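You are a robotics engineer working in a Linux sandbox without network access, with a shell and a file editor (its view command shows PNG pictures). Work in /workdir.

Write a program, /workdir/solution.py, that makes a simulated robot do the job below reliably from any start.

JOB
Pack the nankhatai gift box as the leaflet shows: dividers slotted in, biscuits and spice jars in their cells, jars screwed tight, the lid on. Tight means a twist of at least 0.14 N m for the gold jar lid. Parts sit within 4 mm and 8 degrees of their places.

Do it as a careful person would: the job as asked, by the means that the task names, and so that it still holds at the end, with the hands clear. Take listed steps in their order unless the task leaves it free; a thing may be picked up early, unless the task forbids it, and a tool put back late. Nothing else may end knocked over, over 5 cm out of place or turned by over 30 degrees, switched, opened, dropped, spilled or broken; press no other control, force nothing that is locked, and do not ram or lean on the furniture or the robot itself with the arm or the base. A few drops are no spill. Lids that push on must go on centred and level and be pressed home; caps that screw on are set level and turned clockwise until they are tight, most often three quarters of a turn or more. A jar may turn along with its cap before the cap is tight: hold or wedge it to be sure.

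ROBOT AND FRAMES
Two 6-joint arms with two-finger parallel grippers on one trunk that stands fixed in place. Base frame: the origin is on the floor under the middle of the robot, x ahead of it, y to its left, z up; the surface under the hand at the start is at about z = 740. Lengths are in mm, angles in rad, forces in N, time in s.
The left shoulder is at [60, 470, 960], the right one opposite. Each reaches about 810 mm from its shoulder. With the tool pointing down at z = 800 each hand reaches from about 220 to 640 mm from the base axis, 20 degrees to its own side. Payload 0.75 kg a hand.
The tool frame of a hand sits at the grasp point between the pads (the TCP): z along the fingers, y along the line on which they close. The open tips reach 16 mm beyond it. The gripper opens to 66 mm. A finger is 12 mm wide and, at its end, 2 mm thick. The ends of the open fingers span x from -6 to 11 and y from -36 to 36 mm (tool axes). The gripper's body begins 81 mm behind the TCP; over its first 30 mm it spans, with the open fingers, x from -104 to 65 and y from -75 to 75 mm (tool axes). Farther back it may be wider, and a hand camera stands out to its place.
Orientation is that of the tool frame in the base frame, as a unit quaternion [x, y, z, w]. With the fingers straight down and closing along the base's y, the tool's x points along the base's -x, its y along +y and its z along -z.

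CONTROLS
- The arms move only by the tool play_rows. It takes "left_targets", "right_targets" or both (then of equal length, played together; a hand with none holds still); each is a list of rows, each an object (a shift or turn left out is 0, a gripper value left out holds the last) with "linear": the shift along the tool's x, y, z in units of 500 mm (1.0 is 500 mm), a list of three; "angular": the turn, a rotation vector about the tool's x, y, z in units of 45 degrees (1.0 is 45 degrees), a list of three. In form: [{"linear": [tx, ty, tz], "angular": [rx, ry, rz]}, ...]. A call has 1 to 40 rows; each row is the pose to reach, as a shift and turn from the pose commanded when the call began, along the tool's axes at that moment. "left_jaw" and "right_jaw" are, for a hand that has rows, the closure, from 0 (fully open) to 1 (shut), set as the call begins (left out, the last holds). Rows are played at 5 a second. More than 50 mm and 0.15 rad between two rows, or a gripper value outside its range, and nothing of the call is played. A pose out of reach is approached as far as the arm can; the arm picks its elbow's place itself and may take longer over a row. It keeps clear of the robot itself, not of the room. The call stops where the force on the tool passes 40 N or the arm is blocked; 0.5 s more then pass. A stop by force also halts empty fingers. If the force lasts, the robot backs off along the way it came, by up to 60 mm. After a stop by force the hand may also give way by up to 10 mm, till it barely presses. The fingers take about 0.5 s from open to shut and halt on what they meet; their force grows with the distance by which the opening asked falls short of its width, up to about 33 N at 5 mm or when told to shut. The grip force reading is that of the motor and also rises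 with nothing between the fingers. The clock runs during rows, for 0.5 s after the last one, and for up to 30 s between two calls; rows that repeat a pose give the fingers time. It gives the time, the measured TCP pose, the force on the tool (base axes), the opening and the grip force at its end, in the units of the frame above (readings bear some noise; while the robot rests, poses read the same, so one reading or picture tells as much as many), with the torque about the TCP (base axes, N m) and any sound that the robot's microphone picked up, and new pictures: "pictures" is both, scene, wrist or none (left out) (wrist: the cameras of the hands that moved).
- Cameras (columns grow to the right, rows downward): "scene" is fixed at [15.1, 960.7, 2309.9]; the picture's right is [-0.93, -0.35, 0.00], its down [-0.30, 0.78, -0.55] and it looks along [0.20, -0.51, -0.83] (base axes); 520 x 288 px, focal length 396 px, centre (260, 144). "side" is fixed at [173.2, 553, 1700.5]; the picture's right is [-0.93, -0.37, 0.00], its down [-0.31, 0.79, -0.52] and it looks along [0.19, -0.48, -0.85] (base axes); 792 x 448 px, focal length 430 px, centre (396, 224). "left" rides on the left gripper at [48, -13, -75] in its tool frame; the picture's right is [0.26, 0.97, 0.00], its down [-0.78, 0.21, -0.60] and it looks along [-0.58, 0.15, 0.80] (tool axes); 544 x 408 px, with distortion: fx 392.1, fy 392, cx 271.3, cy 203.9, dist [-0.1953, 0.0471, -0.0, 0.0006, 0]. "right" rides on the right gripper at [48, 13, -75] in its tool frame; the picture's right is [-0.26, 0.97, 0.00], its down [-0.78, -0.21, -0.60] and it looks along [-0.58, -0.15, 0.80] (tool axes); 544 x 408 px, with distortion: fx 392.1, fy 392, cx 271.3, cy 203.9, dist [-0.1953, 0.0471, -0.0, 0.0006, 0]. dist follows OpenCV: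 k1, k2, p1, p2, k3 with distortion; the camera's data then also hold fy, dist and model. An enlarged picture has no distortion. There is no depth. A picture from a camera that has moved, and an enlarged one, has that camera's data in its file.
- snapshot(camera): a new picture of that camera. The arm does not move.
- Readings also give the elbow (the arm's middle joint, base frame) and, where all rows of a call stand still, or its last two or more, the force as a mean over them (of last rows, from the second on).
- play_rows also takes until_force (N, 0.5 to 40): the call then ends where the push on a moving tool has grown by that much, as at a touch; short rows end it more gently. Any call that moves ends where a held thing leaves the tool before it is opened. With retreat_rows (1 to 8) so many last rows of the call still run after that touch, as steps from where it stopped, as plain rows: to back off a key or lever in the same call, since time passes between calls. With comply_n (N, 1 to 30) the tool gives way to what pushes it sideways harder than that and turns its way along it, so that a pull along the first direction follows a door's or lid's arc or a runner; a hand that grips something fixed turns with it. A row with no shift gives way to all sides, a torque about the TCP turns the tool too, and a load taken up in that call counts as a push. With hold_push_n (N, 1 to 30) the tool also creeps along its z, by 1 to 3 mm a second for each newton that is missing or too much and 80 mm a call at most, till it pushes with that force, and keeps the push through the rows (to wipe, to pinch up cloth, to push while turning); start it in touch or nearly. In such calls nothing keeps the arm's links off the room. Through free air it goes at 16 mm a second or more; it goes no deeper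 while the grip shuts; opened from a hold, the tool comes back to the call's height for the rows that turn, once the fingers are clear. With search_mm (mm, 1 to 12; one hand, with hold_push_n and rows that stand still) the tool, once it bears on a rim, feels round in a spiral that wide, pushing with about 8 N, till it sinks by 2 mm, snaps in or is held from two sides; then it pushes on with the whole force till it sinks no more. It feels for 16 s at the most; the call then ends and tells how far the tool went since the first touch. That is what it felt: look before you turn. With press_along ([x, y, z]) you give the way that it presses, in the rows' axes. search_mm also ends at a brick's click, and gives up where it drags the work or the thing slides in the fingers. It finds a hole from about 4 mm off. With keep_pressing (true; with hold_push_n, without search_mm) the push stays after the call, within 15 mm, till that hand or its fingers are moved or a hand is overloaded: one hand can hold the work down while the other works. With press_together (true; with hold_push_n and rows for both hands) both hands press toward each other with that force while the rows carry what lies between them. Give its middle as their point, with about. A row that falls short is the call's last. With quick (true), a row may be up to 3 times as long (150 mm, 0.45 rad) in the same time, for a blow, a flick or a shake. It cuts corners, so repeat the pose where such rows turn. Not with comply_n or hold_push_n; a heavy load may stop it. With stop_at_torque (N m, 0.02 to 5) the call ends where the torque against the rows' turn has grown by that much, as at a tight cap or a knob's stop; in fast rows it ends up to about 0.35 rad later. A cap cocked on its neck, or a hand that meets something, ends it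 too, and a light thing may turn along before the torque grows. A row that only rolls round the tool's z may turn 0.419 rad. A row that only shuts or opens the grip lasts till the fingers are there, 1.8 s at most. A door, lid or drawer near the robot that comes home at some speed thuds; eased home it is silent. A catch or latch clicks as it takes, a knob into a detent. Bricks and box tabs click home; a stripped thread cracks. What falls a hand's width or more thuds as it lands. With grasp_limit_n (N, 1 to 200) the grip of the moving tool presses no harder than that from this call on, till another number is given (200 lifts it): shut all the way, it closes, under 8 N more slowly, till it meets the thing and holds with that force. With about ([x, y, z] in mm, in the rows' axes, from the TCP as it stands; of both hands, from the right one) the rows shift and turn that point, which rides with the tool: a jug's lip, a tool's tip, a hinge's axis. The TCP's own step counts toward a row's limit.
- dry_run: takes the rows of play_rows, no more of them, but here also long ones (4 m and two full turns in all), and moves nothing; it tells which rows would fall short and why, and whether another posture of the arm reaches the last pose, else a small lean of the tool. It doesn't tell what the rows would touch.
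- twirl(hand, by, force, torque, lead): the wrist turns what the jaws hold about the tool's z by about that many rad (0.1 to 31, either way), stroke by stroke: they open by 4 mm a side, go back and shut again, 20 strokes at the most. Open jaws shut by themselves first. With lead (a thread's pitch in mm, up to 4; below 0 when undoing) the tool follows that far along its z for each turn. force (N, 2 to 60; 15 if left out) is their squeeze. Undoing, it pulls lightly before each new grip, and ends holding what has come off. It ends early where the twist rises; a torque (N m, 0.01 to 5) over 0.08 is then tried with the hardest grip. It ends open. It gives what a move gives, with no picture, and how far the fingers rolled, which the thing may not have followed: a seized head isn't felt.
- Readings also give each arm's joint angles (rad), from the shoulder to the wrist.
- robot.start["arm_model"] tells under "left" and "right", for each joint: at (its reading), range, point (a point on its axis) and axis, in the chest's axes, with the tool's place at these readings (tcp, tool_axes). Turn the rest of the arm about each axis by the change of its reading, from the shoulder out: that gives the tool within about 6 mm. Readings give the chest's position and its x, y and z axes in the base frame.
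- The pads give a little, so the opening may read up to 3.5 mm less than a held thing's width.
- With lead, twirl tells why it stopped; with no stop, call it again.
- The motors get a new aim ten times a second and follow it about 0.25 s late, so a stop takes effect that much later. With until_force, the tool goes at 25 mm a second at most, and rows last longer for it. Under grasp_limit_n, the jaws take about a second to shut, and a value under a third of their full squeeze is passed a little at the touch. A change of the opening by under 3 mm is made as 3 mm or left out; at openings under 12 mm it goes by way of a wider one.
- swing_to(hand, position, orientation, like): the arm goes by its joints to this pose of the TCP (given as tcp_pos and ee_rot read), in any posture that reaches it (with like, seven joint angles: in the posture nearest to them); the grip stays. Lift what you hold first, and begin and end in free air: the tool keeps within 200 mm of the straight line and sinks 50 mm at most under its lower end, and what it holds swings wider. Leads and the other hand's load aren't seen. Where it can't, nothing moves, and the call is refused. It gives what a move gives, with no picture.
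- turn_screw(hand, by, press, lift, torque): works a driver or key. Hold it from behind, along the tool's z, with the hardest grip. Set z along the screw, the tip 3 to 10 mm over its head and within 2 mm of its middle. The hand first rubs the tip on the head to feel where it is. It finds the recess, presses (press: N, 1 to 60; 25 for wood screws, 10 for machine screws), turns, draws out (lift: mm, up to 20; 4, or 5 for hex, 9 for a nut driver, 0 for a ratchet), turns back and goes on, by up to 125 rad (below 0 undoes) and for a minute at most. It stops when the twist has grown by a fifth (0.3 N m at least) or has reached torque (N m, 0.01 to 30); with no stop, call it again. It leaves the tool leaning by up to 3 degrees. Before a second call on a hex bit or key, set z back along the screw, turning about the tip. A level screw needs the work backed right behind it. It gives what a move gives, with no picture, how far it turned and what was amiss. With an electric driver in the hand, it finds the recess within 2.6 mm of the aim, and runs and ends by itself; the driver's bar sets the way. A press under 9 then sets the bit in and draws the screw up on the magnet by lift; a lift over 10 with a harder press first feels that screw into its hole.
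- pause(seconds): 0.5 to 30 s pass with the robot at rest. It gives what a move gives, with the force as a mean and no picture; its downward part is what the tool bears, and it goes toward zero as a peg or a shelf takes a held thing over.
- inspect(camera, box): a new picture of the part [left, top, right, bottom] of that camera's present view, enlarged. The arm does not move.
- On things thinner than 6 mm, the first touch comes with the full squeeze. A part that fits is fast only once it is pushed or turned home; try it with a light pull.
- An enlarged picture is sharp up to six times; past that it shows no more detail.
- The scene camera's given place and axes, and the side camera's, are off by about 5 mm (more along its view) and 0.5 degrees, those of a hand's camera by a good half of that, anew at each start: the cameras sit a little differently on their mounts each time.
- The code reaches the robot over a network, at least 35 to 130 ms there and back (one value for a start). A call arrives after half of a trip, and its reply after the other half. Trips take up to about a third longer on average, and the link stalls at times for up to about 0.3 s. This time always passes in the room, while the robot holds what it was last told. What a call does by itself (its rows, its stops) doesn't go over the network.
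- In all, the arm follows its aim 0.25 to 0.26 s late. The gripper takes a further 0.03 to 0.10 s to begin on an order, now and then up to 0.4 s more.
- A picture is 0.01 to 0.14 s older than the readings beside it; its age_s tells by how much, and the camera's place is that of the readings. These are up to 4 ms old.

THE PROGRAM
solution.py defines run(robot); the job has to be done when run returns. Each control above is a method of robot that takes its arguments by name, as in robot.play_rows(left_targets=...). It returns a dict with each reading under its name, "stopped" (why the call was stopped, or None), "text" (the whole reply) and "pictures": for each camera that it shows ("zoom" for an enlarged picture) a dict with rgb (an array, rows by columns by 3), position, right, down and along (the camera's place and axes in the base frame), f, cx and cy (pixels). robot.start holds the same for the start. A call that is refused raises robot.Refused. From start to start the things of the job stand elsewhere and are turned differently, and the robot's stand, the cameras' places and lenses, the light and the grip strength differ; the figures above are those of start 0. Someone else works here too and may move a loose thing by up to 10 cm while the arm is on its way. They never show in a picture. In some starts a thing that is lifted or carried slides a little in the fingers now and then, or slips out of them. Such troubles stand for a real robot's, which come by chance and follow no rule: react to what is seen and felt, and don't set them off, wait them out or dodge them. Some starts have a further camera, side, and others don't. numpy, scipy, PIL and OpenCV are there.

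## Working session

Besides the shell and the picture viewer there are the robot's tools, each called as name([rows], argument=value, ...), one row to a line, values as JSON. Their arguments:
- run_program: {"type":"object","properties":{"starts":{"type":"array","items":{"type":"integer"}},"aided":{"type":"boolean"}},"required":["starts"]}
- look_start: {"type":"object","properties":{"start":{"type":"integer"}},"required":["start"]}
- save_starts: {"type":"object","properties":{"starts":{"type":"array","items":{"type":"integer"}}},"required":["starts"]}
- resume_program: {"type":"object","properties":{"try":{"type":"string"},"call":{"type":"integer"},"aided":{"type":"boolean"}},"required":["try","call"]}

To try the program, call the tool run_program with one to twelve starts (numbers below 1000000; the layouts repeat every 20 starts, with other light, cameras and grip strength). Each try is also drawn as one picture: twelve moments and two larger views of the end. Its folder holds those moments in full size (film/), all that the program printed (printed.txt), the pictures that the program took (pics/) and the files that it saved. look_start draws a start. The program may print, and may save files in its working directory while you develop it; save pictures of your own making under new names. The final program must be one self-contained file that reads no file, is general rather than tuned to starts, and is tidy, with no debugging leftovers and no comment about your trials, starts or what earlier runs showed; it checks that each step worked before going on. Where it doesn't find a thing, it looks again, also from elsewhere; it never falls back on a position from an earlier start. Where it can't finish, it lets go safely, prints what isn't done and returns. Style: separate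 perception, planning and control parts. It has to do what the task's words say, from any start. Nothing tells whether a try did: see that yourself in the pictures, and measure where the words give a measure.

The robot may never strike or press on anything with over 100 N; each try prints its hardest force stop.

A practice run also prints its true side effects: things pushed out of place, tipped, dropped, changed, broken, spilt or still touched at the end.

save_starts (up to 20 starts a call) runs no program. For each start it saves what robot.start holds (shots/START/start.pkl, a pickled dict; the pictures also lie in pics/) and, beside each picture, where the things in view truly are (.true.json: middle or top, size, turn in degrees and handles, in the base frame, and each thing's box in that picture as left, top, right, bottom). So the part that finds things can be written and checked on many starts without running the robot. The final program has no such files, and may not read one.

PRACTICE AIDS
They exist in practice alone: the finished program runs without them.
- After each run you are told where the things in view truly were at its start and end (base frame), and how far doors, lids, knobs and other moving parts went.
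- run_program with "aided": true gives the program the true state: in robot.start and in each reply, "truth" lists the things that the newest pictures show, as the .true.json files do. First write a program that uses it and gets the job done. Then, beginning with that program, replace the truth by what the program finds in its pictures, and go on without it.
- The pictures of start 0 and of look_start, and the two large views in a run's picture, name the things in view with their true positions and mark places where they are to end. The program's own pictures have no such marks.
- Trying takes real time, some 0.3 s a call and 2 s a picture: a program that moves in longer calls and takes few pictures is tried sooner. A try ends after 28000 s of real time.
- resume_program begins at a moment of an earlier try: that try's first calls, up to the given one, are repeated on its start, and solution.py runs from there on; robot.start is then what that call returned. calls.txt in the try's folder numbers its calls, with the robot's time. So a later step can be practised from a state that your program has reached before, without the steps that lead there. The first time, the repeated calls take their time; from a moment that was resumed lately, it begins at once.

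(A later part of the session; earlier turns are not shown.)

```bash
cd /workdir; cat src/d_find.py src/e_calib.py src/f_scene.py
```

```text
# =============================================================================
# Perception: finding things on the table
# =============================================================================

WORK_AREA = np.array([[180.0, -680.0], [820.0, 680.0]])
UPRIGHT = [8, 8, 1.5, 0.003, 0.003, 0.15]
LEANING = [8, 8, 5, 0.2, 0.2, 0.2]


class TopView:
    """An area seen from straight above at one height, put together from pictures."""

    def __init__(self, pictures, height, area=WORK_AREA, step=2.0):
        self.step = step
        xs, ys = (np.arange(low, high, step) for low, high in area.T)
        self.points = np.stack(np.broadcast_arrays(xs[:, None], ys[None], height), -1)
        total, weights = np.zeros(self.points.shape, np.float32), np.zeros(self.points.shape[:2], np.float32)
        for picture in pictures:
            pixels = picture.project(self.points)
            steepness = unit(picture.camera[:3, 3] - self.points)[..., 2]
            weight = (picture.shows(pixels) & (steepness > 0.45)) * steepness ** 5
            total += sample(picture.tones, pixels) * weight[..., None]
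            weights += weight
        self.tones, self.seen = total / np.maximum(weights, 1e-6)[..., None], (weights > 0).astype(np.float32)

    def stencil(self, radius):
        """Offsets (x, y) of the cells of a square stencil."""
        line = np.arange(-(radius // self.step), radius // self.step + 1) * self.step
        return np.stack(np.broadcast_arrays(line[:, None], line[None]), -1)

    def mean(self, values, mask, least=0.4):
        """The mean of the values under the mask, at each place; nan where too little is seen."""
        mask = mask.astype(np.float32) / mask.sum()
        total, seen = (cv2.filter2D(v, -1, mask, borderType=cv2.BORDER_CONSTANT)
                       for v in (values.astype(np.float32) * self.seen, self.seen))
        return np.where(seen > least, total / np.maximum(seen, least), np.nan)

    def peaks(self, scores, yaws, least, apart):
        """Poses at the local maxima of the scores (one map for each yaw), the best first."""
        scores = np.nan_to_num(scores, nan=-9)
        score = scores.max(0)
        top = ndimage.maximum_filter(score, int(2 * apart / self.step) + 1)
        cells = sorted(map(tuple, np.argwhere((score >= top) & (score > least))), key=lambda cell: -score[cell])
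        return [flat_pose(*self.points[cell], yaws[scores[:, cell[0], cell[1]].argmax()]) for cell in cells]

    def patches(self, mask, least):
        """The points of each patch of the mask with at least this area, the largest first."""
        labels, count = ndimage.label(ndimage.binary_opening(mask & (self.seen > 0), iterations=2))
        sizes = np.bincount(labels.ravel())[1:] * self.step ** 2
        return [self.points[labels == index + 1] for index in np.argsort(-sizes) if sizes[index] > least]


def area_around(point, radius):
    return point[:2] + np.array([[-radius], [radius]])


def disc_spots(view, colour):
    """Where a disc of this colour stands out."""
    like, away = colour.likeness(view.tones), norm(view.stencil(40))
    around = np.nan_to_num(view.mean(like, (away > 29) & (away < 39), 0.1))
    return view.peaks([view.mean(like, away < 18) - around], [0.0], 0.25, 30)


def bar_spots(view, colour, length):
    """Where a thin bar of this colour stands out."""
    like, offsets, yaws, scores = colour.likeness(view.tones), view.stencil(110), np.arange(0, 180, 3) * DEG, []
    for yaw in yaws:
        along, across = np.moveaxis(abs(offsets @ rot_z(yaw)[:2, :2]), -1, 0)
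        bar = (along < length / 2) & (across < 3)
        around = (along < length / 2 + 12) & (across < 22) & ((across > 14) | (along > length / 2))
        scores.append(view.mean(like, bar) - view.mean(like, around))
    return view.peaks(scores, yaws, 0.15, 12)


def frame_spots(view, values, outer, inner):
    """Where a rectangular frame stands out in these values."""
    offsets, yaws, scores = view.stencil(norm(outer + 30)), np.arange(0, 180, 6) * DEG, []
    for yaw in yaws:
        local = abs(offsets @ rot_z(yaw)[:2, :2])
        beyond, within = (local - outer).max(-1), (local - inner).max(-1)
        frame, inside, outside = (view.mean(values, mask) for mask in (
            (beyond < 0) & (within > 0), within < -18, (beyond > 15) & (beyond < 30)))
        scores.append(frame - np.maximum(inside, outside))
    return view.peaks(scores, yaws, 0.05, 40)[:3]


def best_fit(pictures, outline, guesses, spread, reaches, blocks=()):
    fits = [fit_outline(pictures, outline, guess, spread, reaches, blocks) for guess in guesses]
    merits = [fit.merit / (1 + ((fit.pose - guess)[2, 3] / 25) ** 2) for fit, guess in zip(fits, guesses)]
    return fits[int(np.argmax(merits))] if fits else None


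def search_box(picture, spread, like):
    """The box, wherever the picture shows it, facing about like this pose; or None."""
    view = TopView([picture], TABLE + BOX_RIM, step=2.5)
    guesses = [spot @ flat_pose(0, 0, -BOX_RIM, quarter) for quarter in (0, np.pi / 2)
               for spot in frame_spots(view, view.tones[..., 1], BOX_OUTER, BOX_INNER)]
    guesses = [facing_like(guess, like) for guess in guesses]
    fit = best_fit([picture], box_outline, guesses, spread, (16, 12, 8, 5, 3, 2))
    return fit if fit and fit.good(0.4, 60) else None


def floor_tones(picture, box):
    """The tones of the empty box's white floor."""
    pixels = picture.project(apply(box, grid(range(-60, 61, 10), range(-55, 56, 10), [BOX_FLOOR])))
    return sample(picture.tones, pixels[None])[0][picture.shows(pixels)]


def spots_of(kind, pictures, area=WORK_AREA):
    """Rough poses of the middles of things that may be of this kind."""
    view = TopView(pictures, TABLE + 0.75 * MAT + kind.shape.middle, area)
    if kind.shape is LID:
        return frame_spots(view, kind.colour.likeness(view.tones), LID_HALF, LID_WINDOW)
    if kind.shape in DIVIDERS:
        return bar_spots(view, kind.colour, 2 * kind.shape.solids[0][0][0])
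    return disc_spots(view, kind.colour)


def clearest(pictures, point, count):
    """The pictures that show the surroundings of this point best."""
    around = point + 22 * RADIAL[::4]
    worth = [picture.shows(picture.project(around)).mean() ** 3 * unit(picture.camera[:3, 3] - point)[2]
             for picture in pictures]
    return [pictures[index] for index in np.argsort(worth)[::-1][:count] if worth[index] > 0.05]


def fit_resting(pictures, shape, spot, blocks=(), reaches=(10, 6, 3, 2)):
    """The pose of a thing whose middle is near this spot; it stands upright or leans on something."""
    foot = pose(-shape.middle * EZ)
    if shape in DIVIDERS:
        guesses = [spot @ pose(across * EY) @ foot for across in (0, -2, 2, -4, 4, -6, 6, -9, 9, -12, 12)]
        return best_fit(pictures, shape.outline, guesses, UPRIGHT, reaches[1:], blocks)
    yaws = {4: (0, 30, 60), 2: (0, 90)}.get(shape.turns, (0,))
    leans = [0 * EX] + ([] if shape is LID else list(0.28 * RADIAL[::8]))
    guesses = [nudged(spot, np.r_[0, 0, 0, lean]) @ flat_pose(0, 0, -shape.middle, yaw * DEG)
               for yaw in yaws for lean in leans]
    fit = best_fit(pictures, shape.outline, guesses, LEANING, reaches, blocks)
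    if tilt_of(fit.pose) < (1.5 if shape is LID else 4.5) * DEG:
        upright = flat_pose(*apply(fit.pose, shape.middle * EZ), yaw_of(fit.pose)) @ foot
        fit = fit_outline(pictures, shape.outline, upright, UPRIGHT, (4, 2), blocks)
    return fit


def block_around(points, height):
    """The smallest block on the table that holds these points."""
    centre, size, angle = cv2.minAreaRect(points[:, :2].astype(np.float32))
    return Block(flat_pose(*centre, TABLE + height / 2, angle * DEG), np.r_[np.add(size, 3), height] / 2)


def find_surroundings(pictures, box):
    """The table's edges (as half planes), and blocks for the mats and the leaflet."""
    view = TopView(pictures, TABLE + 3)
    wood = np.vstack(view.patches(TABLE_TOP.likeness(view.tones) > 0.3, 6000) + [box_blocks(box)[0].faces(300)])
    edges = ConvexHull(wood[:, :2]).equations
    beyond, free = beyond_table(edges, view.points), box_blocks(box)[0].aside(view.points) > 5
    blocks = []
    for colour, height, overhang in ((MATS[0], MAT, 30), (MATS[1], MAT, 0), (PAPER, 300, -10)):
        patches = view.patches(free & (beyond < overhang) & (colour.likeness(view.tones) > 0.3), 1500)
        if patches:
            near = [patch for patch in patches if norm(patch.mean(0) - patches[0].mean(0)) < 250]
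            blocks.append(block_around(np.vstack(near), height))
    return edges, blocks


def beyond_table(edges, points):
    return (points[..., :2] @ edges[:, :2].T + edges[:, 2]).max(-1)


# =============================================================================
# Perception: where a hand truly is
# =============================================================================

class HandModel:
    """Turns a hand's readings into its true pose and that of its camera.

    The errors are: an offset in each joint, a shift and turn of the whole arm, and a
    shift and turn of the camera on its mount. They are fitted to pictures of the box.
    """
    SPREAD = np.r_[np.array([1.2, 0.8, 0.8, 3, 1.2, 2.5]) * DEG, [4] * 3, [0.4 * DEG] * 3, [3] * 3, [0.3 * DEG] * 3]

    def __init__(self, kinematics, reading, shot):
        self.kinematics = kinematics
        self.given_mount = inverse(reading) @ camera_reading(shot)
        self.pivot = pose((420, 0, TABLE))
        self.set_errors(np.zeros(len(self.SPREAD)))

    def set_errors(self, errors):
        self.errors = errors
        values = errors * self.SPREAD
        self.offsets = values[:6]
        self.base = nudged(self.pivot, values[6:12]) @ inverse(self.pivot)
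        self.mount = nudged(self.given_mount, values[12:])

    def tool(self, joints):
        return self.base @ self.kinematics.forward(joints + self.offsets)

    def joints(self, tool):
        return self.kinematics.inverse(inverse(self.base) @ tool, least_bend=0.1) - self.offsets


def camera_reading(shot):
    return pose(shot["position"], orthonormal(np.stack([shot["right"], shot["down"], shot["along"]], 1)))


class Calibration:
    """Fits both hands' errors, and the box's place, to sightings of the box while it stands still."""
    FLOOR = np.diag(np.r_[[0.25] * 3, [0.07 * DEG] * 3] ** 2)
    SURPRISE = 70.0

    def __init__(self, models, box):
        self.models = models
        self.sightings = []
        self.cost = 0.0
        self.use(np.r_[np.zeros(len(models) * len(HandModel.SPREAD)), box[:2, 3], yaw_of(box) * 100])

    def use(self, unknowns):
        self.unknowns = unknowns
        for model, errors in zip(self.models, np.split(unknowns[:-3], len(self.models))):
            model.set_errors(errors)
        self.box = flat_pose(*unknowns[-3:-1], TABLE, unknowns[-1] / 100)

    def residuals(self, unknowns):
        self.use(unknowns)
        misfit = np.array([whitening @ difference(model.tool(joints) @ model.mount @ seen, self.box)
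                           for model, joints, seen, whitening in self.sightings])
        return np.r_[(misfit / (1 + (norm(misfit)[:, None] / 8) ** 2) ** 0.25).ravel(), unknowns[:-3]]

    def add(self, model, joints, picture, fit):
        """Takes in a sighting, unless it disagrees with those before it."""
        covariance = np.linalg.inv(fit.information + np.diag([1e-3] * 3 + [10] * 3)) * 2 + self.FLOOR
        whitening = np.linalg.cholesky(np.linalg.inv(covariance)).T
        self.sightings.append((model, joints, inverse(picture.camera) @ fit.pose, whitening))
        before = self.unknowns
        result = least_squares(self.residuals, before, x_scale="jac", max_nfev=12)
        agrees = 2 * result.cost - self.cost < self.SURPRISE
        if agrees:
            self.cost = 2 * result.cost
        else:
            self.sightings.pop()
        self.use(result.x if agrees else before)
        return agrees


# =============================================================================
# Perception: what is known of the table, and what the leaflet asks for
# =============================================================================

@dataclass(eq=False)
class Step:
    """One thing to do. The leaflet orders the stages; within one, any order will do."""
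    stage: int
    name: str
    kind: Kind              # of the part to put in; None where a jar is to be screwed tight
    place: np.ndarray       # the part's pose in the box
    jar: "Step" = None      # for a jar's lid: the step that packs the jar


def leaflet():
    def packing(stage, kind, x, y, yaw=0.0):
        return Step(stage, f"{kind.name} in its place", kind, flat_pose(x, y, BOX_FLOOR, yaw))

    columns, row = (-62.5, 0.0, 62.5), 57.5
    dividers = [packing(1, LONG_DIVIDER, 0, side * GROOVE_AT[1]) for side in (1, -1)]
    dividers += [packing(2, SHORT_DIVIDER, side * GROOVE_AT[0], 0, np.pi / 2) for side in (1, -1)]
    jars = [packing(3, kind, x, 0) for kind, x in zip((SAFFRON, PISTACHIO, CLOVE), columns)]
    caps = [Step(4, f"lid on the {jar.kind.name}", JAR_CAP, shifted(jar.place, CAP_SET_ON * EZ), jar) for jar in jars]
    twists = [Step(5, f"{cap.jar.kind.name} screwed tight", None, cap.place, cap.jar) for cap in caps]
    biscuits = [packing(6, kind, x, side * row) for side in (1, -1)
                for kind, x in zip((COCOA, ROSE, CARDAMOM)[::side], columns)]
    return dividers + jars + caps + twists + biscuits + [packing(7, BOX_LID, 0, 0)]


STEPS = leaflet()
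UPRIGHT_READING = flat_pose(0, 0, 0, -np.pi / 2)    # of the box's two like poses, the one nearer to this counts
KINDS = [BOX_LID] + list(dict.fromkeys(step.kind for step in STEPS[:-1] if step.kind))


@dataclass(eq=False)
class Thing:
    kind: Kind
    pose: np.ndarray
    packed: Step = None     # the step that it has fulfilled
    shape: Shape = None     # a jar's shape tells how far its lid has come

    def __post_init__(self):
        self.shape = self.shape or self.kind.shape

    @property
    def middle(self):
        return apply(self.pose, self.shape.middle * EZ)

    def blocks(self):
        return self.shape.blocks(self.pose)

    def covers(self, point, margin=0.0):
        return self.blocks()[0].aside(point) < margin


class Scene:
    """The box, the parts and what else stands on the table."""
    TABLE_BLOCK = Block(pose((600, 0, TABLE - 100)), np.array([600.0, 1200, 100]))
    UNKNOWN = Block(pose((600, 0, TABLE)), np.array([600.0, 1200, 85]))

    def __init__(self):
        self.box = None
        self.things = []
        self.traces = []    # where things were before they went missing
        self.edges, self.fixtures = None, [self.UNKNOWN]

    def obstacles(self, *without):
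        blocks = [block for thing in self.things if thing not in without for block in thing.blocks()]
        return [self.TABLE_BLOCK] + self.fixtures + blocks + ([] if self.box is None else box_blocks(self.box))

    def loose(self, kind=None):
        return [thing for thing in self.things if not thing.packed and kind in (None, thing.kind)]

    def packed(self):
        return [thing for thing in self.things if thing.packed]

    def packed_for(self, step):
        return next((thing for thing in self.things if thing.packed is step), None)

    def is_done(self, step):
        thing = self.packed_for(step.jar or step)
        wanted = (CLOSED_JAR, TIGHT_JAR) if step.kind else (TIGHT_JAR,)
        return thing is not None and (not step.jar or thing.shape in wanted)

    def to_do(self):
        return [step for step in STEPS if not self.is_done(step)]

    def missing(self, kind):
        """How many things of this kind are neither known nor used up."""
        known = [thing for thing in self.things
                 if thing.kind is kind or kind is JAR_CAP and thing.shape in (CLOSED_JAR, TIGHT_JAR)]
        return sum(step.kind is kind for step in STEPS) - len(known)

    def in_box(self, thing):
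        return inverse(self.box) @ thing.pose

    def is_inside(self, thing):
        return np.all(abs(self.in_box(thing)[:2, 3]) < BOX_OUTER)

    def place_for(self, step):
        """Where the step's part belongs, in the box's frame; a cap follows its jar."""
        jar = step.jar and self.packed_for(step.jar)
        return flat_pose(*self.in_box(jar)[:2, 3], step.place[2, 3]) if jar else step.place

    def move_box(self, seen):
        """Takes the box, with all that is in it, to where it has been seen."""
        box = flat_pose(*seen[:2, 3], TABLE, yaw_of(seen))
        for thing in self.things:
            if thing.packed or self.is_inside(thing):
                thing.pose = box @ self.in_box(thing)
        self.box = box

    def screens(self, *without):
        return [block for thing in self.things if thing not in without for block in thing.shape.screens(thing.pose)]

    def screens_near(self, thing, *without):
        near = [other for other in self.things if other not in (thing, *without) and other.shape is not LID
                and other.covers(thing.middle, 120)]
        walls_too = box_blocks(self.box)[1:] if thing.shape is not LID else []
        return [block for other in near for block in other.blocks()] + walls_too

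    def outline(self, eye):
        """The outline of the box with the dividers that are in it."""
        out = box_outline(eye)
        for thing in self.packed():
            if thing.shape in DIVIDERS:
                out.include(thing.shape.outline, thing.packed.place, eye)
        return out

    def refit_box(self, picture, load=None, screens=()):
        """The box's pose as this picture shows it, if it is about where it was."""
        fit = fit_outline([picture], self.outline, self.box, [5, 5, 1, 0.004, 0.004, 0.05], (20, 12, 6, 3, 2),
                          self.screens(load) + list(screens))
        if not fit.good(0.55, 30):
            return None
        self.move_box(fit.pose)
        return fit.pose

    def refit(self, thing, picture, spread, *without):
        """Brings a thing's pose up to date if the picture shows it clearly, and gives the fit."""
        near, far = (fit_outline([picture], thing.shape.outline, thing.pose, spread, reaches,
                                 self.screens_near(thing, *without), axes=thing.pose[:3, :3])
                     for reaches in ((4, 2), (14, 8, 4, 2)))
        fit = far if far.merit > 1.25 * near.merit else near
        if thing.shape.is_clear(fit):
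            thing.pose = fit.pose
        return fit

    def shows(self, picture, thing):
        """Whether the picture shows a packed thing's colour, and not that of what lies under it."""
        pixels = picture.project(apply(thing.pose, thing.shape.top * EZ + 8 * RADIAL))
        seen = np.median(sample(picture.tones, pixels[None])[0], 0)
        under = thing.packed.jar.kind.colour if thing.packed.jar else EMPTY_CELL
        return picture.shows(pixels).all() and thing.kind.colour.likeness(seen) > under.likeness(seen)

    def is_in_place(self, thing):
        """An open jar and its loose lid have more play, for the jar is set right when it is screwed tight."""
        places, at = self.place_for(thing.packed) @ thing.shape.alike, self.in_box(thing)
        off = apply(at, thing.shape.middle * EZ) - apply(places[0], thing.shape.middle * EZ)
        askew = min(norm(difference(at, place)[3:]) for place in places) if thing.shape.turns < 24 else tilt_of(at)
        play = 2.2 if thing.shape in (JAR, CAP, CLOSED_JAR) else 1
        return norm(off[:2]) < 3.3 * play and abs(off[2]) < 3 and askew < 6 * DEG * play

    def lose(self, thing, trace):
        self.things.remove(thing)
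        self.traces.append(np.r_[trace[:2], TABLE])

    def is_vacant(self, point):
        tall = [block for block in self.fixtures if block.half[2] > MAT] + box_blocks(self.box)[1:]
        return (beyond_table(self.edges, point) < 0 and all(block.aside(point) > 10 for block in tall)
                and not any(thing.covers(point, 8) for thing in self.things))

    def take_stock(self, pictures):
        """Finds the parts that are neither packed nor known already; the clearest sightings count first."""
        found = []
        for kind in filter(self.missing, KINDS):
            spots = [spot for spot in spots_of(kind, pictures)
                     if self.is_vacant(spot[:3, 3]) and clearest(pictures, spot[:3, 3], 1)]
            for spot in spots[:self.missing(kind) + 4]:
                fit = fit_resting(clearest(pictures, spot[:3, 3], 4), kind.shape, spot, self.screens())
                if fit.good(kind.shape.proof, 20):
                    found.append((fit.share / kind.shape.proof, Thing(kind, fit.pose)))
        for _, thing in sorted(found, key=lambda sighting: -sighting[0]):
            if self.missing(thing.kind) and self.is_vacant(thing.middle):
                self.things.append(thing)


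def pinched(hold, planned):
    """The tool's pose on a thing once the pads have closed: square to it and midway."""
    axis = unit(planned[:3, 1] * [1, 1, 0])
    rotation, pad = aligning(hold[:3, 1], axis) @ hold[:3, :3], apply(hold, PAD)
    return pose(pad - axis * (axis @ pad) - rotation @ PAD, rotation)


def refit_hold(picture, tool, shape, hold):
    """The tool's pose on what it holds, as the picture shows it. The thing may have slid between the pads."""
    held, spin = tool @ inverse(hold), 0.02 if shape is LID else 0.005
    fits = [fit_outline([picture], shape.outline, held, spread, reaches, axes=tool[:3, :3]) for spread, reaches in (
        ([0.6, 0.4, 0.4, 0.003, 0.003, spin], (8, 4, 2)), ([4, 0.7, 4, 0.01, 0.1, 2 * spin], (24, 16, 10, 6, 3, 2)))]
    fit = fits[1] if fits[1].merit > 1.4 * fits[0].merit else fits[0]
    return inverse(fit.pose) @ tool if fit.good(0.5, 12) else hold
```

```bash
cd /workdir; cat src/g_plan.py src/h_arm.py
```

```text
# =============================================================================
# Planning: grips, and what a pose of the hand costs
# =============================================================================

@dataclass
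class Grip:
    """How a part is held and put in its place."""
    tips: float         # height of the fingertips over the part's foot
    width: float        # of the part between the pads
    opening: float      # of the hand on its way to the part
    release: float      # the opening that lets it go
    force: float
    entry: float        # the height over its place at which it may first touch something
    press: float        # the push that seats it
    hover: float = 36   # the height over its place at which it is lined up
    drop: float = 0.0   # the height over its place at which it is let go
    offsets: tuple = (0,)
    yaws: tuple = (0,)
    leans: tuple = (0,)


DIVIDER_GRIP = Grip(9, 2.5, 20, 14, 200, 21, 5, offsets=(0, -15, 15, -41, 41, -73, 73),
                    leans=np.arange(-24, 25, 4) * DEG)
JAR_GRIP = Grip(23, 46, 64, 53, 20, 21, 1.5)
GRIPS = {LONG: DIVIDER_GRIP, SHORT: DIVIDER_GRIP, JAR: JAR_GRIP, CLOSED_JAR: JAR_GRIP, TIGHT_JAR: JAR_GRIP,
         CAP: Grip(3, 42, 60, 52, 20, 6.5, 2.5, hover=24),
         BISCUIT: Grip(14, 49, 62, 53, 4, 21, 0, drop=2.5),
         LID: Grip(60, 24, 45, 45, 200, 21, 18, hover=60, yaws=np.arange(0, 180, 15) * DEG)}
WALL_GRIP = Grip(BOX_RIM - 12, 8, 20, 18, 25, 0, 0)
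CAP_TWIST_GRIP = Grip(1.5, 42, 54, 54, 200, 0, 10)
ROLL_LIMIT = 2.85
WEDGE_TURN = 17.5 * DEG     # how far a jar turns before its corners wedge in its cell
TILTS = np.arange(-36, 37, 6) * DEG

HAND_BODY = np.vstack([block.faces(16) for block in (
    Block(pose((56, 0, -83)), np.array([9, 28, 10])), Block(pose((0, 0, -93)), np.array([28, 72, 12])),
    Block(pose((-67, 0, -119)), np.array([37, 35, 16])), Block(pose((0, 0, -170)), np.array([42, 42, 30])))])


def hand_points(opening):
    levels = (16, 12, 8, 3, -3, -10, -18, -28, -38, -50, -70)
    return np.vstack([finger_points(opening, sign, levels, 4) for sign in (-1, 1)] + [HAND_BODY])


def hold_at(tips, yaw, tilt):
    """Tool poses with the fingers' ends over these points, tilted about the line on which they close."""
    rotation = rot_z(yaw) @ rot_y(-tilt) @ TOOL_DOWN
    rise = PAD_HALF * (np.cos(tilt) + abs(np.sin(tilt)))
    return pose(tips + np.multiply.outer(rise, EZ) - rotation @ PAD, rotation)


def strain(model, tools):
    """A hand does fine work best upright and with its elbow well bent; out of reach costs infinity."""
    q = model.joints(tools)
    low, high = model.kinematics.limits.T
    cost = (tilt_of(tools) / (22 * DEG)) ** 2 + (np.maximum(1.0 - q[..., 2], 0) / 0.27) ** 2 + 0.02 * q[..., 5] ** 2
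    return np.where(np.all((q > low + 0.1) & (q < high - 0.1), -1) & (q[..., 2] > 0.36), cost, np.inf)


def clearances(tools, points, blocks):
    """The least distance of these points of the tool from each block that is near, for each pose."""
    placed = apply_each(tools, points)
    near = [block for block in blocks if block.distance(tools[:, :3, 3]).min() < norm(points).max() + 30]
    return np.stack([block.distance(placed).min(-1) for block in near] + [np.full(len(tools), 99.0)], -1)


def effort(model, tools, opening, blocks, room=5.0):
    """The strain of each pose, and more where the hand has less than this room."""
    cost = strain(model, tools)
    worth = cost < cost.min() + 12
    if blocks and worth.any():
        lack = np.maximum(room - clearances(tools[worth], hand_points(opening), blocks), 0)
        cost[worth] += ((lack / (0.5 * room)) ** 2).sum(-1)
    return np.where(worth, cost, np.inf)


# =============================================================================
# Planning: where to look from, and the way there
# =============================================================================

ROW_TURN = 0.11
SIGHT = unit(np.array([0, -0.27, 1]))   # in the camera's axes: the part of the picture that the fingers leave free


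def heading(model, point):
    away = point - model.kinematics.shoulder
    return np.arctan2(away[1], away[0])


def viewpoint(model, blocks, target, distance, out=0, aside=0, roll=0, facing=None):
    """The tool pose nearest to these wishes (in degrees) from which the camera has the target in view."""
    outward = rot_z(heading(model, target))
    wish = ((outward if facing is None else rot_z(facing))
            @ rot_y(-out * DEG) @ rot_x(aside * DEG) @ rot_z(roll * DEG) @ TOOL_DOWN)
    more_out, farther = grid(range(0, 60, 4), (1, 1.1, 1.2, 1.35, 1.5, 1.8, 2.2)).T
    rotation = outward @ rot_y(-more_out * DEG) @ outward.T @ wish
    seen = apply(model.mount, np.outer(distance * farther, SIGHT))
    tools = pose(target - np.einsum("nij,nj->ni", rotation, seen), rotation)
    cost = (more_out / 15 + 4 * (farther - 1) + 1e-3 * strain(model, tools) + 2 * (model.joints(tools)[:, 2] < 0.5)
            + np.maximum(25 - clearances(tools, hand_points(66), blocks).min(-1), 0))
    return tools[cost.argmin()] if cost.min() < 20 else None


def line(model, a, b, step):
    """Joint angles along the straight way between two true poses."""
    change = difference(b, a)
    count = int(np.ceil(max(norm(change[:3]) / step, norm(change[3:]) / ROW_TURN, 1e-3)))
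    return [model.joints(nudged(a, change * k / count)) for k in range(1, count + 1)]


def sweep(kinematics, a, b, step=35.0, angle=ROW_TURN):
    """Joint angles along the straight way between two sets of joint angles."""
    change = np.diff(kinematics.forward(np.linspace(a, b, 21)), axis=0)
    shift, turned = norm(change[:, :3, 3]).max(), norm(change[:, :3, :3].reshape(-1, 9)).max() / np.sqrt(2)
    return list(np.linspace(a, b, 1 + int(np.ceil(20 * max(shift / step, turned / angle, 1e-3))))[1:])


def route(model, start, target, points, blocks):
    """Joint angles of a way up, across and down on which these points of the tool keep clear."""
    far = norm(target[:2, 3] - start[:2, 3]) > 120
    ways = []
    for floor in np.arange(72 if far else 0, 260, 18) + TABLE:
        up, over = (shifted(tool, max(0, floor - apply(tool, points)[:, 2].min()) * EZ) for tool in (start, target))
        across = sweep(model.kinematics, model.joints(up), model.joints(over))
        room = clearances(model.tool(np.array([model.joints(up)] + across)), points, blocks).min()
        ways.append((min(room, 12) - 0.01 * floor, up, over, across))
        if room > 12:
            break
    _, up, over, across = max(ways, key=lambda way: way[0])
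    rise = line(model, start, up, 25) + [model.joints(up)] if up[2, 3] > start[2, 3] + 1 else []
    fall = [model.joints(over)] + line(model, over, target, 15) if over[2, 3] > target[2, 3] + 1 else []
    return rise + across + fall


# =============================================================================
# Planning: how to take a part and how to put it in
# =============================================================================

@dataclass
class Option:
    """The ways in which one hand can take a part: as it will hold it, as it takes it, and what that costs."""
    model: HandModel
    holds: np.ndarray
    grasps: np.ndarray
    costs: np.ndarray


def opening_for(scene, thing):
    return GRIPS[thing.shape].release if scene.is_inside(thing) else GRIPS[thing.shape].opening


def take_option(model, scene, thing, roughly=False):
    """A divider at the edge of reach may be taken by a hand that leans; it straightens as it comes free."""
    grip, blocks = GRIPS[thing.shape], [] if roughly else scene.obstacles(thing)
    offset, yaw, tilt = grid(grip.offsets, grip.yaws, TILTS).T
    holds = hold_at(np.outer(offset, EX) + grip.tips * EZ, yaw, tilt)
    leans, pivot = np.array(grip.leans, float), pose((grip.tips + PAD_HALF) * EZ)
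    changes = (pivot @ pose(rotation=rot_x(leans)) @ inverse(pivot))[:, None] @ thing.shape.alike
    grasps = changes.reshape(-1, 4, 4) @ holds[:, None]
    costs = (effort(model, thing.pose @ grasps, opening_for(scene, thing), blocks) + (offset[:, None] / 70) ** 2
             + np.repeat(abs(leans) / (5 * DEG), thing.shape.turns))
    keep = np.isfinite(costs.min(1))
    return Option(model, holds[keep], grasps[np.arange(len(holds)), costs.argmin(1)][keep], costs.min(1)[keep])


def choose_thing(models, scene, step):
    """The loose part for this step: one that lies amiss in the box, else the easiest to take."""
    def cost(thing):
        options = [take_option(model, scene, thing) for model in models]
        amiss = norm((scene.in_box(thing) - step.place)[:2, 3]) / 100 - 100 if scene.is_inside(thing) else 0
        return min(option.costs.min(initial=np.inf) for option in options) + amiss
    return min(scene.loose(step.kind), key=cost, default=None)


def placing_effort(model, scene, thing, step, holds):
    grip = GRIPS[thing.shape]
    tools = scene.box @ shifted(scene.place_for(step), grip.drop * EZ) @ thing.shape.alike @ holds[:, None]
    return effort(model, tools, grip.release, scene.obstacles(thing), room=3.5)


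def plan_grasp(model, scene, thing, step):
    """The cost of the best way for this hand to pack the thing, and the tool's pose on the thing."""
    option = take_option(model, scene, thing)
    if not len(option.costs):
        return np.inf, None
    costs = option.costs + placing_effort(model, scene, thing, step, option.holds).min(1)
    return costs.min(), option.grasps[costs.argmin()]


def plan_place(model, scene, thing, step, hold):
    """The cost of the best way to put in the thing as it is held, and its pose in the box then."""
    costs = placing_effort(model, scene, thing, step, hold[None])[0]
    return costs.min(), scene.place_for(step) @ thing.shape.alike[costs.argmin()]


def wound_up(model, point):
    """The upright tool pose at this point from which the wrist can roll farthest clockwise."""
    return model.tool(np.r_[model.joints(pose(point, TOOL_DOWN))[:5], ROLL_LIMIT])


def twist_costs(model, boxes, step):
    return 2 * strain(model, pose((boxes @ step.place)[..., :3, 3] + PAD[2] * EZ, TOOL_DOWN))


# =============================================================================
# Planning: where to slide the box so that the hands reach into it
# =============================================================================

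class BoxMap:
    """The places (x, y, yaw) to which the box can be slid, and the shortest way to each that keeps clear."""
    AXES = np.arange(270, 700, 10), np.arange(-250, 251, 5), np.arange(-180, 180, 10) * DEG
    STRIDE = np.array([10, 5, 17])

    def __init__(self, scene):
        self.start = np.r_[scene.box[:2, 3], yaw_of(scene.box)]
        cells = grid(*self.AXES)
        overhang = beyond_table(scene.edges, cells) + 100
        room = self.room(scene, cells)
        first = (norm(cells[:, :2] - self.start[:2]) + 100 * abs(wrapped(cells[:, 2] - self.start[2]))).argmin()
        usable = (room > min(5, room[first] - 2)) & (overhang < max(30, overhang[first] + 1))
        self.cells, room, overhang = cells[usable], room[usable], overhang[usable]
        number = np.where(usable, np.cumsum(usable) - 1, -1)
        nodes = np.pad(number.reshape([len(axis) for axis in self.AXES]), [(1, 1), (1, 1), (0, 0)], constant_values=-1)
        links = []
        for move in grid(*[(-1, 0, 1)] * 3):
            other = np.roll(nodes, move.astype(int), (0, 1, 2))
            a, b = (side[(nodes >= 0) & (other >= 0)] for side in (nodes, other))
            links.append([norm(move * self.STRIDE) * (1 + np.maximum(14 - room[b], 0) / 4), a, b])
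        length, a, b = np.concatenate(links, 1)
        graph = sparse.csr_matrix((length, (a.astype(int), b.astype(int))), (len(room), len(room)))
        length, self.previous = sparse.csgraph.dijkstra(graph, indices=number[first], return_predecessors=True)
        self.goals = np.flatnonzero(np.isfinite(length) & (room > 9) & (self.cells[:, 0] < 560)
                                    & ((room < 16) | (self.cells[:, 1] % 20 == 0)))
        self.places = flat_pose(*self.cells[self.goals, :2].T, TABLE, self.cells[self.goals, 2])
        self.drawback = ((np.maximum(overhang, 0) / 50) ** 2 + length / 800)[self.goals]

    @staticmethod
    def room(scene, cells):
        """The distance of the box's foot from everything else, at each of these places."""
        corner, step = np.array([100.0, -420.0]), 2.0
        spots = np.stack(np.broadcast_arrays(*np.ogrid[100:860:step, -420:420:step], TABLE), -1)
        blocks = scene.fixtures + [thing.blocks()[0] for thing in scene.loose() if not scene.is_inside(thing)]
        free = np.min([block.aside(spots) for block in blocks] + [np.full(spots.shape[:2], 99.0)], 0)
        foot = box_blocks(np.eye(4))[0].faces(15)
        foot = foot[(foot[:, 2] < 1) & np.any(abs(foot[:, :2]) > BOX_FOOT - 1, 1)]
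        room, rotations = np.inf, rot_z(cells[:, 2])[:, :2]
        for point in foot:
            x, y = np.rint((cells[:, :2] + rotations @ point - corner) / step).astype(int).T
            room = np.minimum(room, free[x, y])
        return room

    def path(self, goal):
        """Poses of the box on its way to one of the places."""
        nodes = [self.goals[goal]]
        while self.previous[nodes[-1]] >= 0:
            nodes.append(self.previous[nodes[-1]])
        way = np.vstack([self.start, self.cells[nodes[-2::-1] or nodes]])
        way[:, 2] = np.unwrap(way[:, 2])
        for _ in range(2):
            way[1:-1] = (way[:-2] + 2 * way[1:-1] + way[2:]) / 4
        return flat_pose(way[:, 0], way[:, 1], TABLE, way[:, 2])


def step_costs(models, scene, step, boxes, options=None):
    """What a step would cost with the box at each of these places."""
    if step.kind is None:
        return np.min([twist_costs(model, boxes, step) for model in models], 0)
    if options is None:
        options = [take_option(model, scene, thing, True) for model in models for thing in scene.loose(step.kind)]
    least = min((option.costs.min(initial=np.inf) for option in options), default=np.inf)
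    places = step.place @ step.kind.shape.alike[::1 + step.kind.shape.turns // 12]
    best, tried = np.full(len(boxes), np.inf), set()
    for option in sorted(options, key=lambda option: option.costs.min(initial=np.inf)):
        for hold, cost in zip(option.holds, option.costs):
            key = (option.model, hold.tobytes())
            if cost < least + 2.5 and key not in tried:
                tried.add(key)
                best = np.minimum(best, cost - least + strain(option.model, boxes[:, None] @ (places @ hold)).min(1))
    return best


def easiest_step(models, scene):
    """Of the steps that the leaflet allows now, the one that suits the box's place best."""
    steps = [step for step in scene.to_do() if step.stage == scene.to_do()[0].stage]
    return min(steps, key=lambda step: step_costs(models, scene, step, scene.box[None])[0])


def wall_holds():
    holds = []
    for axis, normal, along in walls():
        offset, yaw, tilt = grid(range(-72, 73, 12), np.array([0.5, -0.5] if axis == 0 else [0, 1]) * np.pi,
                                 np.array([-20, 0, 20]) * DEG).T
        middle = normal * (BOX_OUTER[axis] + BOX_INNER[axis]) / 2 + WALL_GRIP.tips * EZ
        holds.append(hold_at(middle + np.outer(offset, along), yaw, tilt))
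    return np.concatenate(holds)


@dataclass
class Slide:
    model: HandModel
    hold: np.ndarray    # the tool's pose on the box's wall
    path: np.ndarray    # the box's poses


def plan_slide(models, free_models, scene, step, options=None):
    """A slide of the box that eases this step and the next ones by enough to be worth it, or None."""
    if step_costs(models, scene, step, scene.box[None], options)[0] < 0.8:
        return None
    box_map = BoxMap(scene)
    boxes = np.concatenate([box_map.places, scene.box[None]])
    costs = np.minimum(step_costs(models, scene, step, boxes, options), 30 + norm(boxes[:, :2, 3]) / 50)
    for count, later in enumerate([other for other in scene.to_do() if other is not step][:6], 1):
        costs += 0.8 ** count * np.minimum(step_costs(models, scene, later, boxes), 2.5)
    gain = costs[-1] - costs[:-1] - box_map.drawback - 0.8
    yaws = box_map.cells[box_map.goals, 2]
    goals = [goal for yaw in np.unique(yaws) for goal in np.argsort(-gain * (yaws == yaw))[:4]
             if gain[goal] > 0 and yaws[goal] == yaw]
    holds, slides = wall_holds(), []
    for model in free_models if goals else ():
        first = effort(model, scene.box @ holds, WALL_GRIP.opening, scene.obstacles(), room=4.0)
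        best = np.argsort(first)[:60]
        for goal in goals:
            path = box_map.path(goal)
            tools = path @ holds[best, None]
            jumps = abs(np.diff(model.joints(tools)[..., 5], axis=1)).max(1) > 1
            worth = gain[goal] - 0.25 * (first[best] + strain(model, tools).max(1)) - 99 * jumps
            slides += [(worth[k], Slide(model, holds[best[k]], path)) for k in np.argsort(-worth)[:3] if worth[k] > 0]
    outside = scene.fixtures + [block for thing in scene.loose() if not scene.is_inside(thing)
                                for block in thing.blocks()]
    for _, slide in sorted(slides, key=lambda slide: -slide[0]):
        if clearances(slide.path @ slide.hold, hand_points(WALL_GRIP.opening), outside).min() > 4:
            return slide
    return None


# =============================================================================
# Control: one arm
# =============================================================================

class Trouble(Exception):
    """Something is not as it should be, so the step has to be begun anew."""


@dataclass
class Load:
    thing: Thing
    hold: np.ndarray    # the tool's pose on the thing


class Arm:
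    """Moves one hand to true poses, making up for the sag and the friction of its joints."""
    OPEN = 66.0
    STICKINESS = 0.8
    STIFFNESS = np.array([180, 180, 180, 20, 20, 7])
    REVERSAL = np.array([0.7, 0.7, 1.5, 2, 2, 2]) / 1000
    ROLL = np.eye(6)[5]

    def __init__(self, robot, side):
        self.robot, self.side, self.other = robot, side, None
        self.kinematics = Kinematics(robot.start, side)
        self.read(robot.start)
        self.model = HandModel(self.kinematics, self.reading, robot.start["pictures"][side])
        self.rest = pose((300, 450 * np.sign(self.kinematics.shoulder[1]), 1000), TOOL_DOWN)
        self.cast = np.zeros(3, np.float32)
        self.load = None
        self.drag = np.zeros(6)
        self.command = self.joints + self.lag(self.joints, self.drag)

    def read(self, reply):
        self.reading = pose(reply[self.side + "_tcp_pos"],
                            Rotation.from_quat(reply[self.side + "_ee_rot"]).as_matrix())
        self.joints = self.kinematics.inverse(self.reading)
        self.gap = reply[self.side + "_finger_gap"]
        self.torque = np.array(reply[self.side + "_torque"])

    def call(self, targets, opening=None, **options):
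        options[self.side + "_targets"] = [{"linear": (step[:3, 3] / 500).tolist(),
                                            "angular": (rotvec(step) / (np.pi / 4)).tolist()} for step in targets]
        if opening is not None:
            options[self.side + "_jaw"] = float(np.clip(1 - opening / self.OPEN, 0, 1))
        try:
            reply = self.robot.play_rows(**options)
        except self.robot.Refused as refusal:
            raise Trouble(f"the {self.side} arm refused to move: {refusal}") from refusal
        self.read(reply)
        self.other.read(reply)
        if reply["stopped"]:
            self.command = self.joints.copy()
            raise Trouble(f"the {self.side} arm stopped: {reply['stopped']}")

    @property
    def tool(self):
        return self.model.tool(self.joints)

    def lag(self, q, drag):
        """Command less reading for each joint; drag is +1 or -1 by the way that it last moved."""
        upper, fore = np.sin(q[1] + self.kinematics.crank), np.sin(q[1] + q[2])
        hand = 0.2 * (fore * np.cos(q[4]) + np.cos(q[1] + q[2]) * np.sin(q[4]) * np.cos(q[3]))
        sag = np.array([0, -14 * upper - 12 * fore - 29 * hand, -7 * fore + 4 * hand, 0, -13 * hand, 0])
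        friction = np.array([2.2, 8 + 9 * abs(upper) + 5 * hand, 5.4, 2.8, 3.2, 2.2])
        return (sag + drag * friction * self.STICKINESS) / 1000

    def play(self, commands, opening=None, hold=1):
        """Sends joint commands as rows."""
        rows = [self.command]
        for command in commands:
            rows += sweep(self.kinematics, rows[-1], command, 46.0, 0.14)
        rows = np.array(rows[1:] + rows[-1:] * hold)
        for part in np.array_split(rows, np.ceil(len(rows) / 40)):
            self.call(inverse(self.kinematics.forward(self.command)) @ self.kinematics.forward(part), opening)
            self.command = part[-1]

    def follow(self, path, touch=False, **options):
        """Plays a path of joint angles. With touch, a lag at its end counts as contact, not as drift."""
        before, commands = self.joints, []
        for previous, q in zip([self.joints] + path, path):
            self.drag = np.clip(self.drag + (q - previous) / self.REVERSAL, -1, 1)
            commands.append(q + self.lag(q, self.drag))
        self.play(commands, **options)
        if not touch:
            self.settle(before)

    def settle(self, before):
        """Takes the arm's place in free air as the new base of the friction model."""
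        sag = self.lag(self.joints, 0)
        held = np.clip((self.command - self.joints - sag) / (self.lag(self.joints, 1) - sag), -1, 1)
        self.drag = np.where(abs(self.joints - before) > 0.003, self.drag, held)
        self.command = self.joints + self.lag(self.joints, self.drag)

    def move(self, target, step=8.0, **options):
        self.follow(line(self.model, self.tool, target, step), **options)

    def reach(self, target):
        """Moves to the target, and once more if the hand has come to rest beside it."""
        for _ in range(3):
            self.move(target, step=5)
            if norm((self.tool - target)[:2, 3]) < 1.0:
                break

    def wiggle(self, target):
        """Circles round the target, so that an edge that has caught can find its way."""
        ways = np.vstack([1.2 * RADIAL[::6], 2.2 * RADIAL[::6], [0 * EX]])
        self.follow(list(self.model.joints(shifted(target, ways))), touch=True)

    def rise(self, height):
        self.move(shifted(self.tool, height * EZ), step=6.0)

    def press(self, force):
        """Bears down on what the hand touches."""
        places = self.kinematics.forward(self.joints + 1e-3 * np.eye(7, 6))[:, 2, 3]
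        self.play([self.command - force * (places[:6] - places[6]) / self.STIFFNESS], hold=2)

    def relax(self):
        """Stops pushing, so that the hand won't spring away when it lets go."""
        self.drag = np.zeros(6)
        self.play([self.joints + self.lag(self.joints, 0)])

    def shut(self, grip):
        self.call([np.eye(4)], 0, grasp_limit_n=grip.force)
        if not self.holds(grip):
            raise Trouble(f"the {self.side} hand has shut to {self.gap} mm instead of {grip.width} mm")

    def holds(self, grip):
        return max(grip.width - 4.5, 0.3 * grip.width) < self.gap < grip.width + 2

    def open(self, opening):
        self.call([np.eye(4)], opening)
        self.load = None

    def picture(self):
        shot = self.robot.snapshot(camera=self.side)["pictures"][self.side]
        picture = Picture(shot, self.tool @ self.model.mount, self.cast)
        for sign in (-1, 1):
            picture.hide(apply(self.tool, finger_points(self.gap, sign)))
        return picture

    def twist(self):
        """The clockwise torque that the wrist puts on what it holds, beyond its own friction."""
        return (self.STIFFNESS[5] * (self.joints[5] - self.command[5] - 0.008) + self.torque[2] - 0.03) / 2
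```

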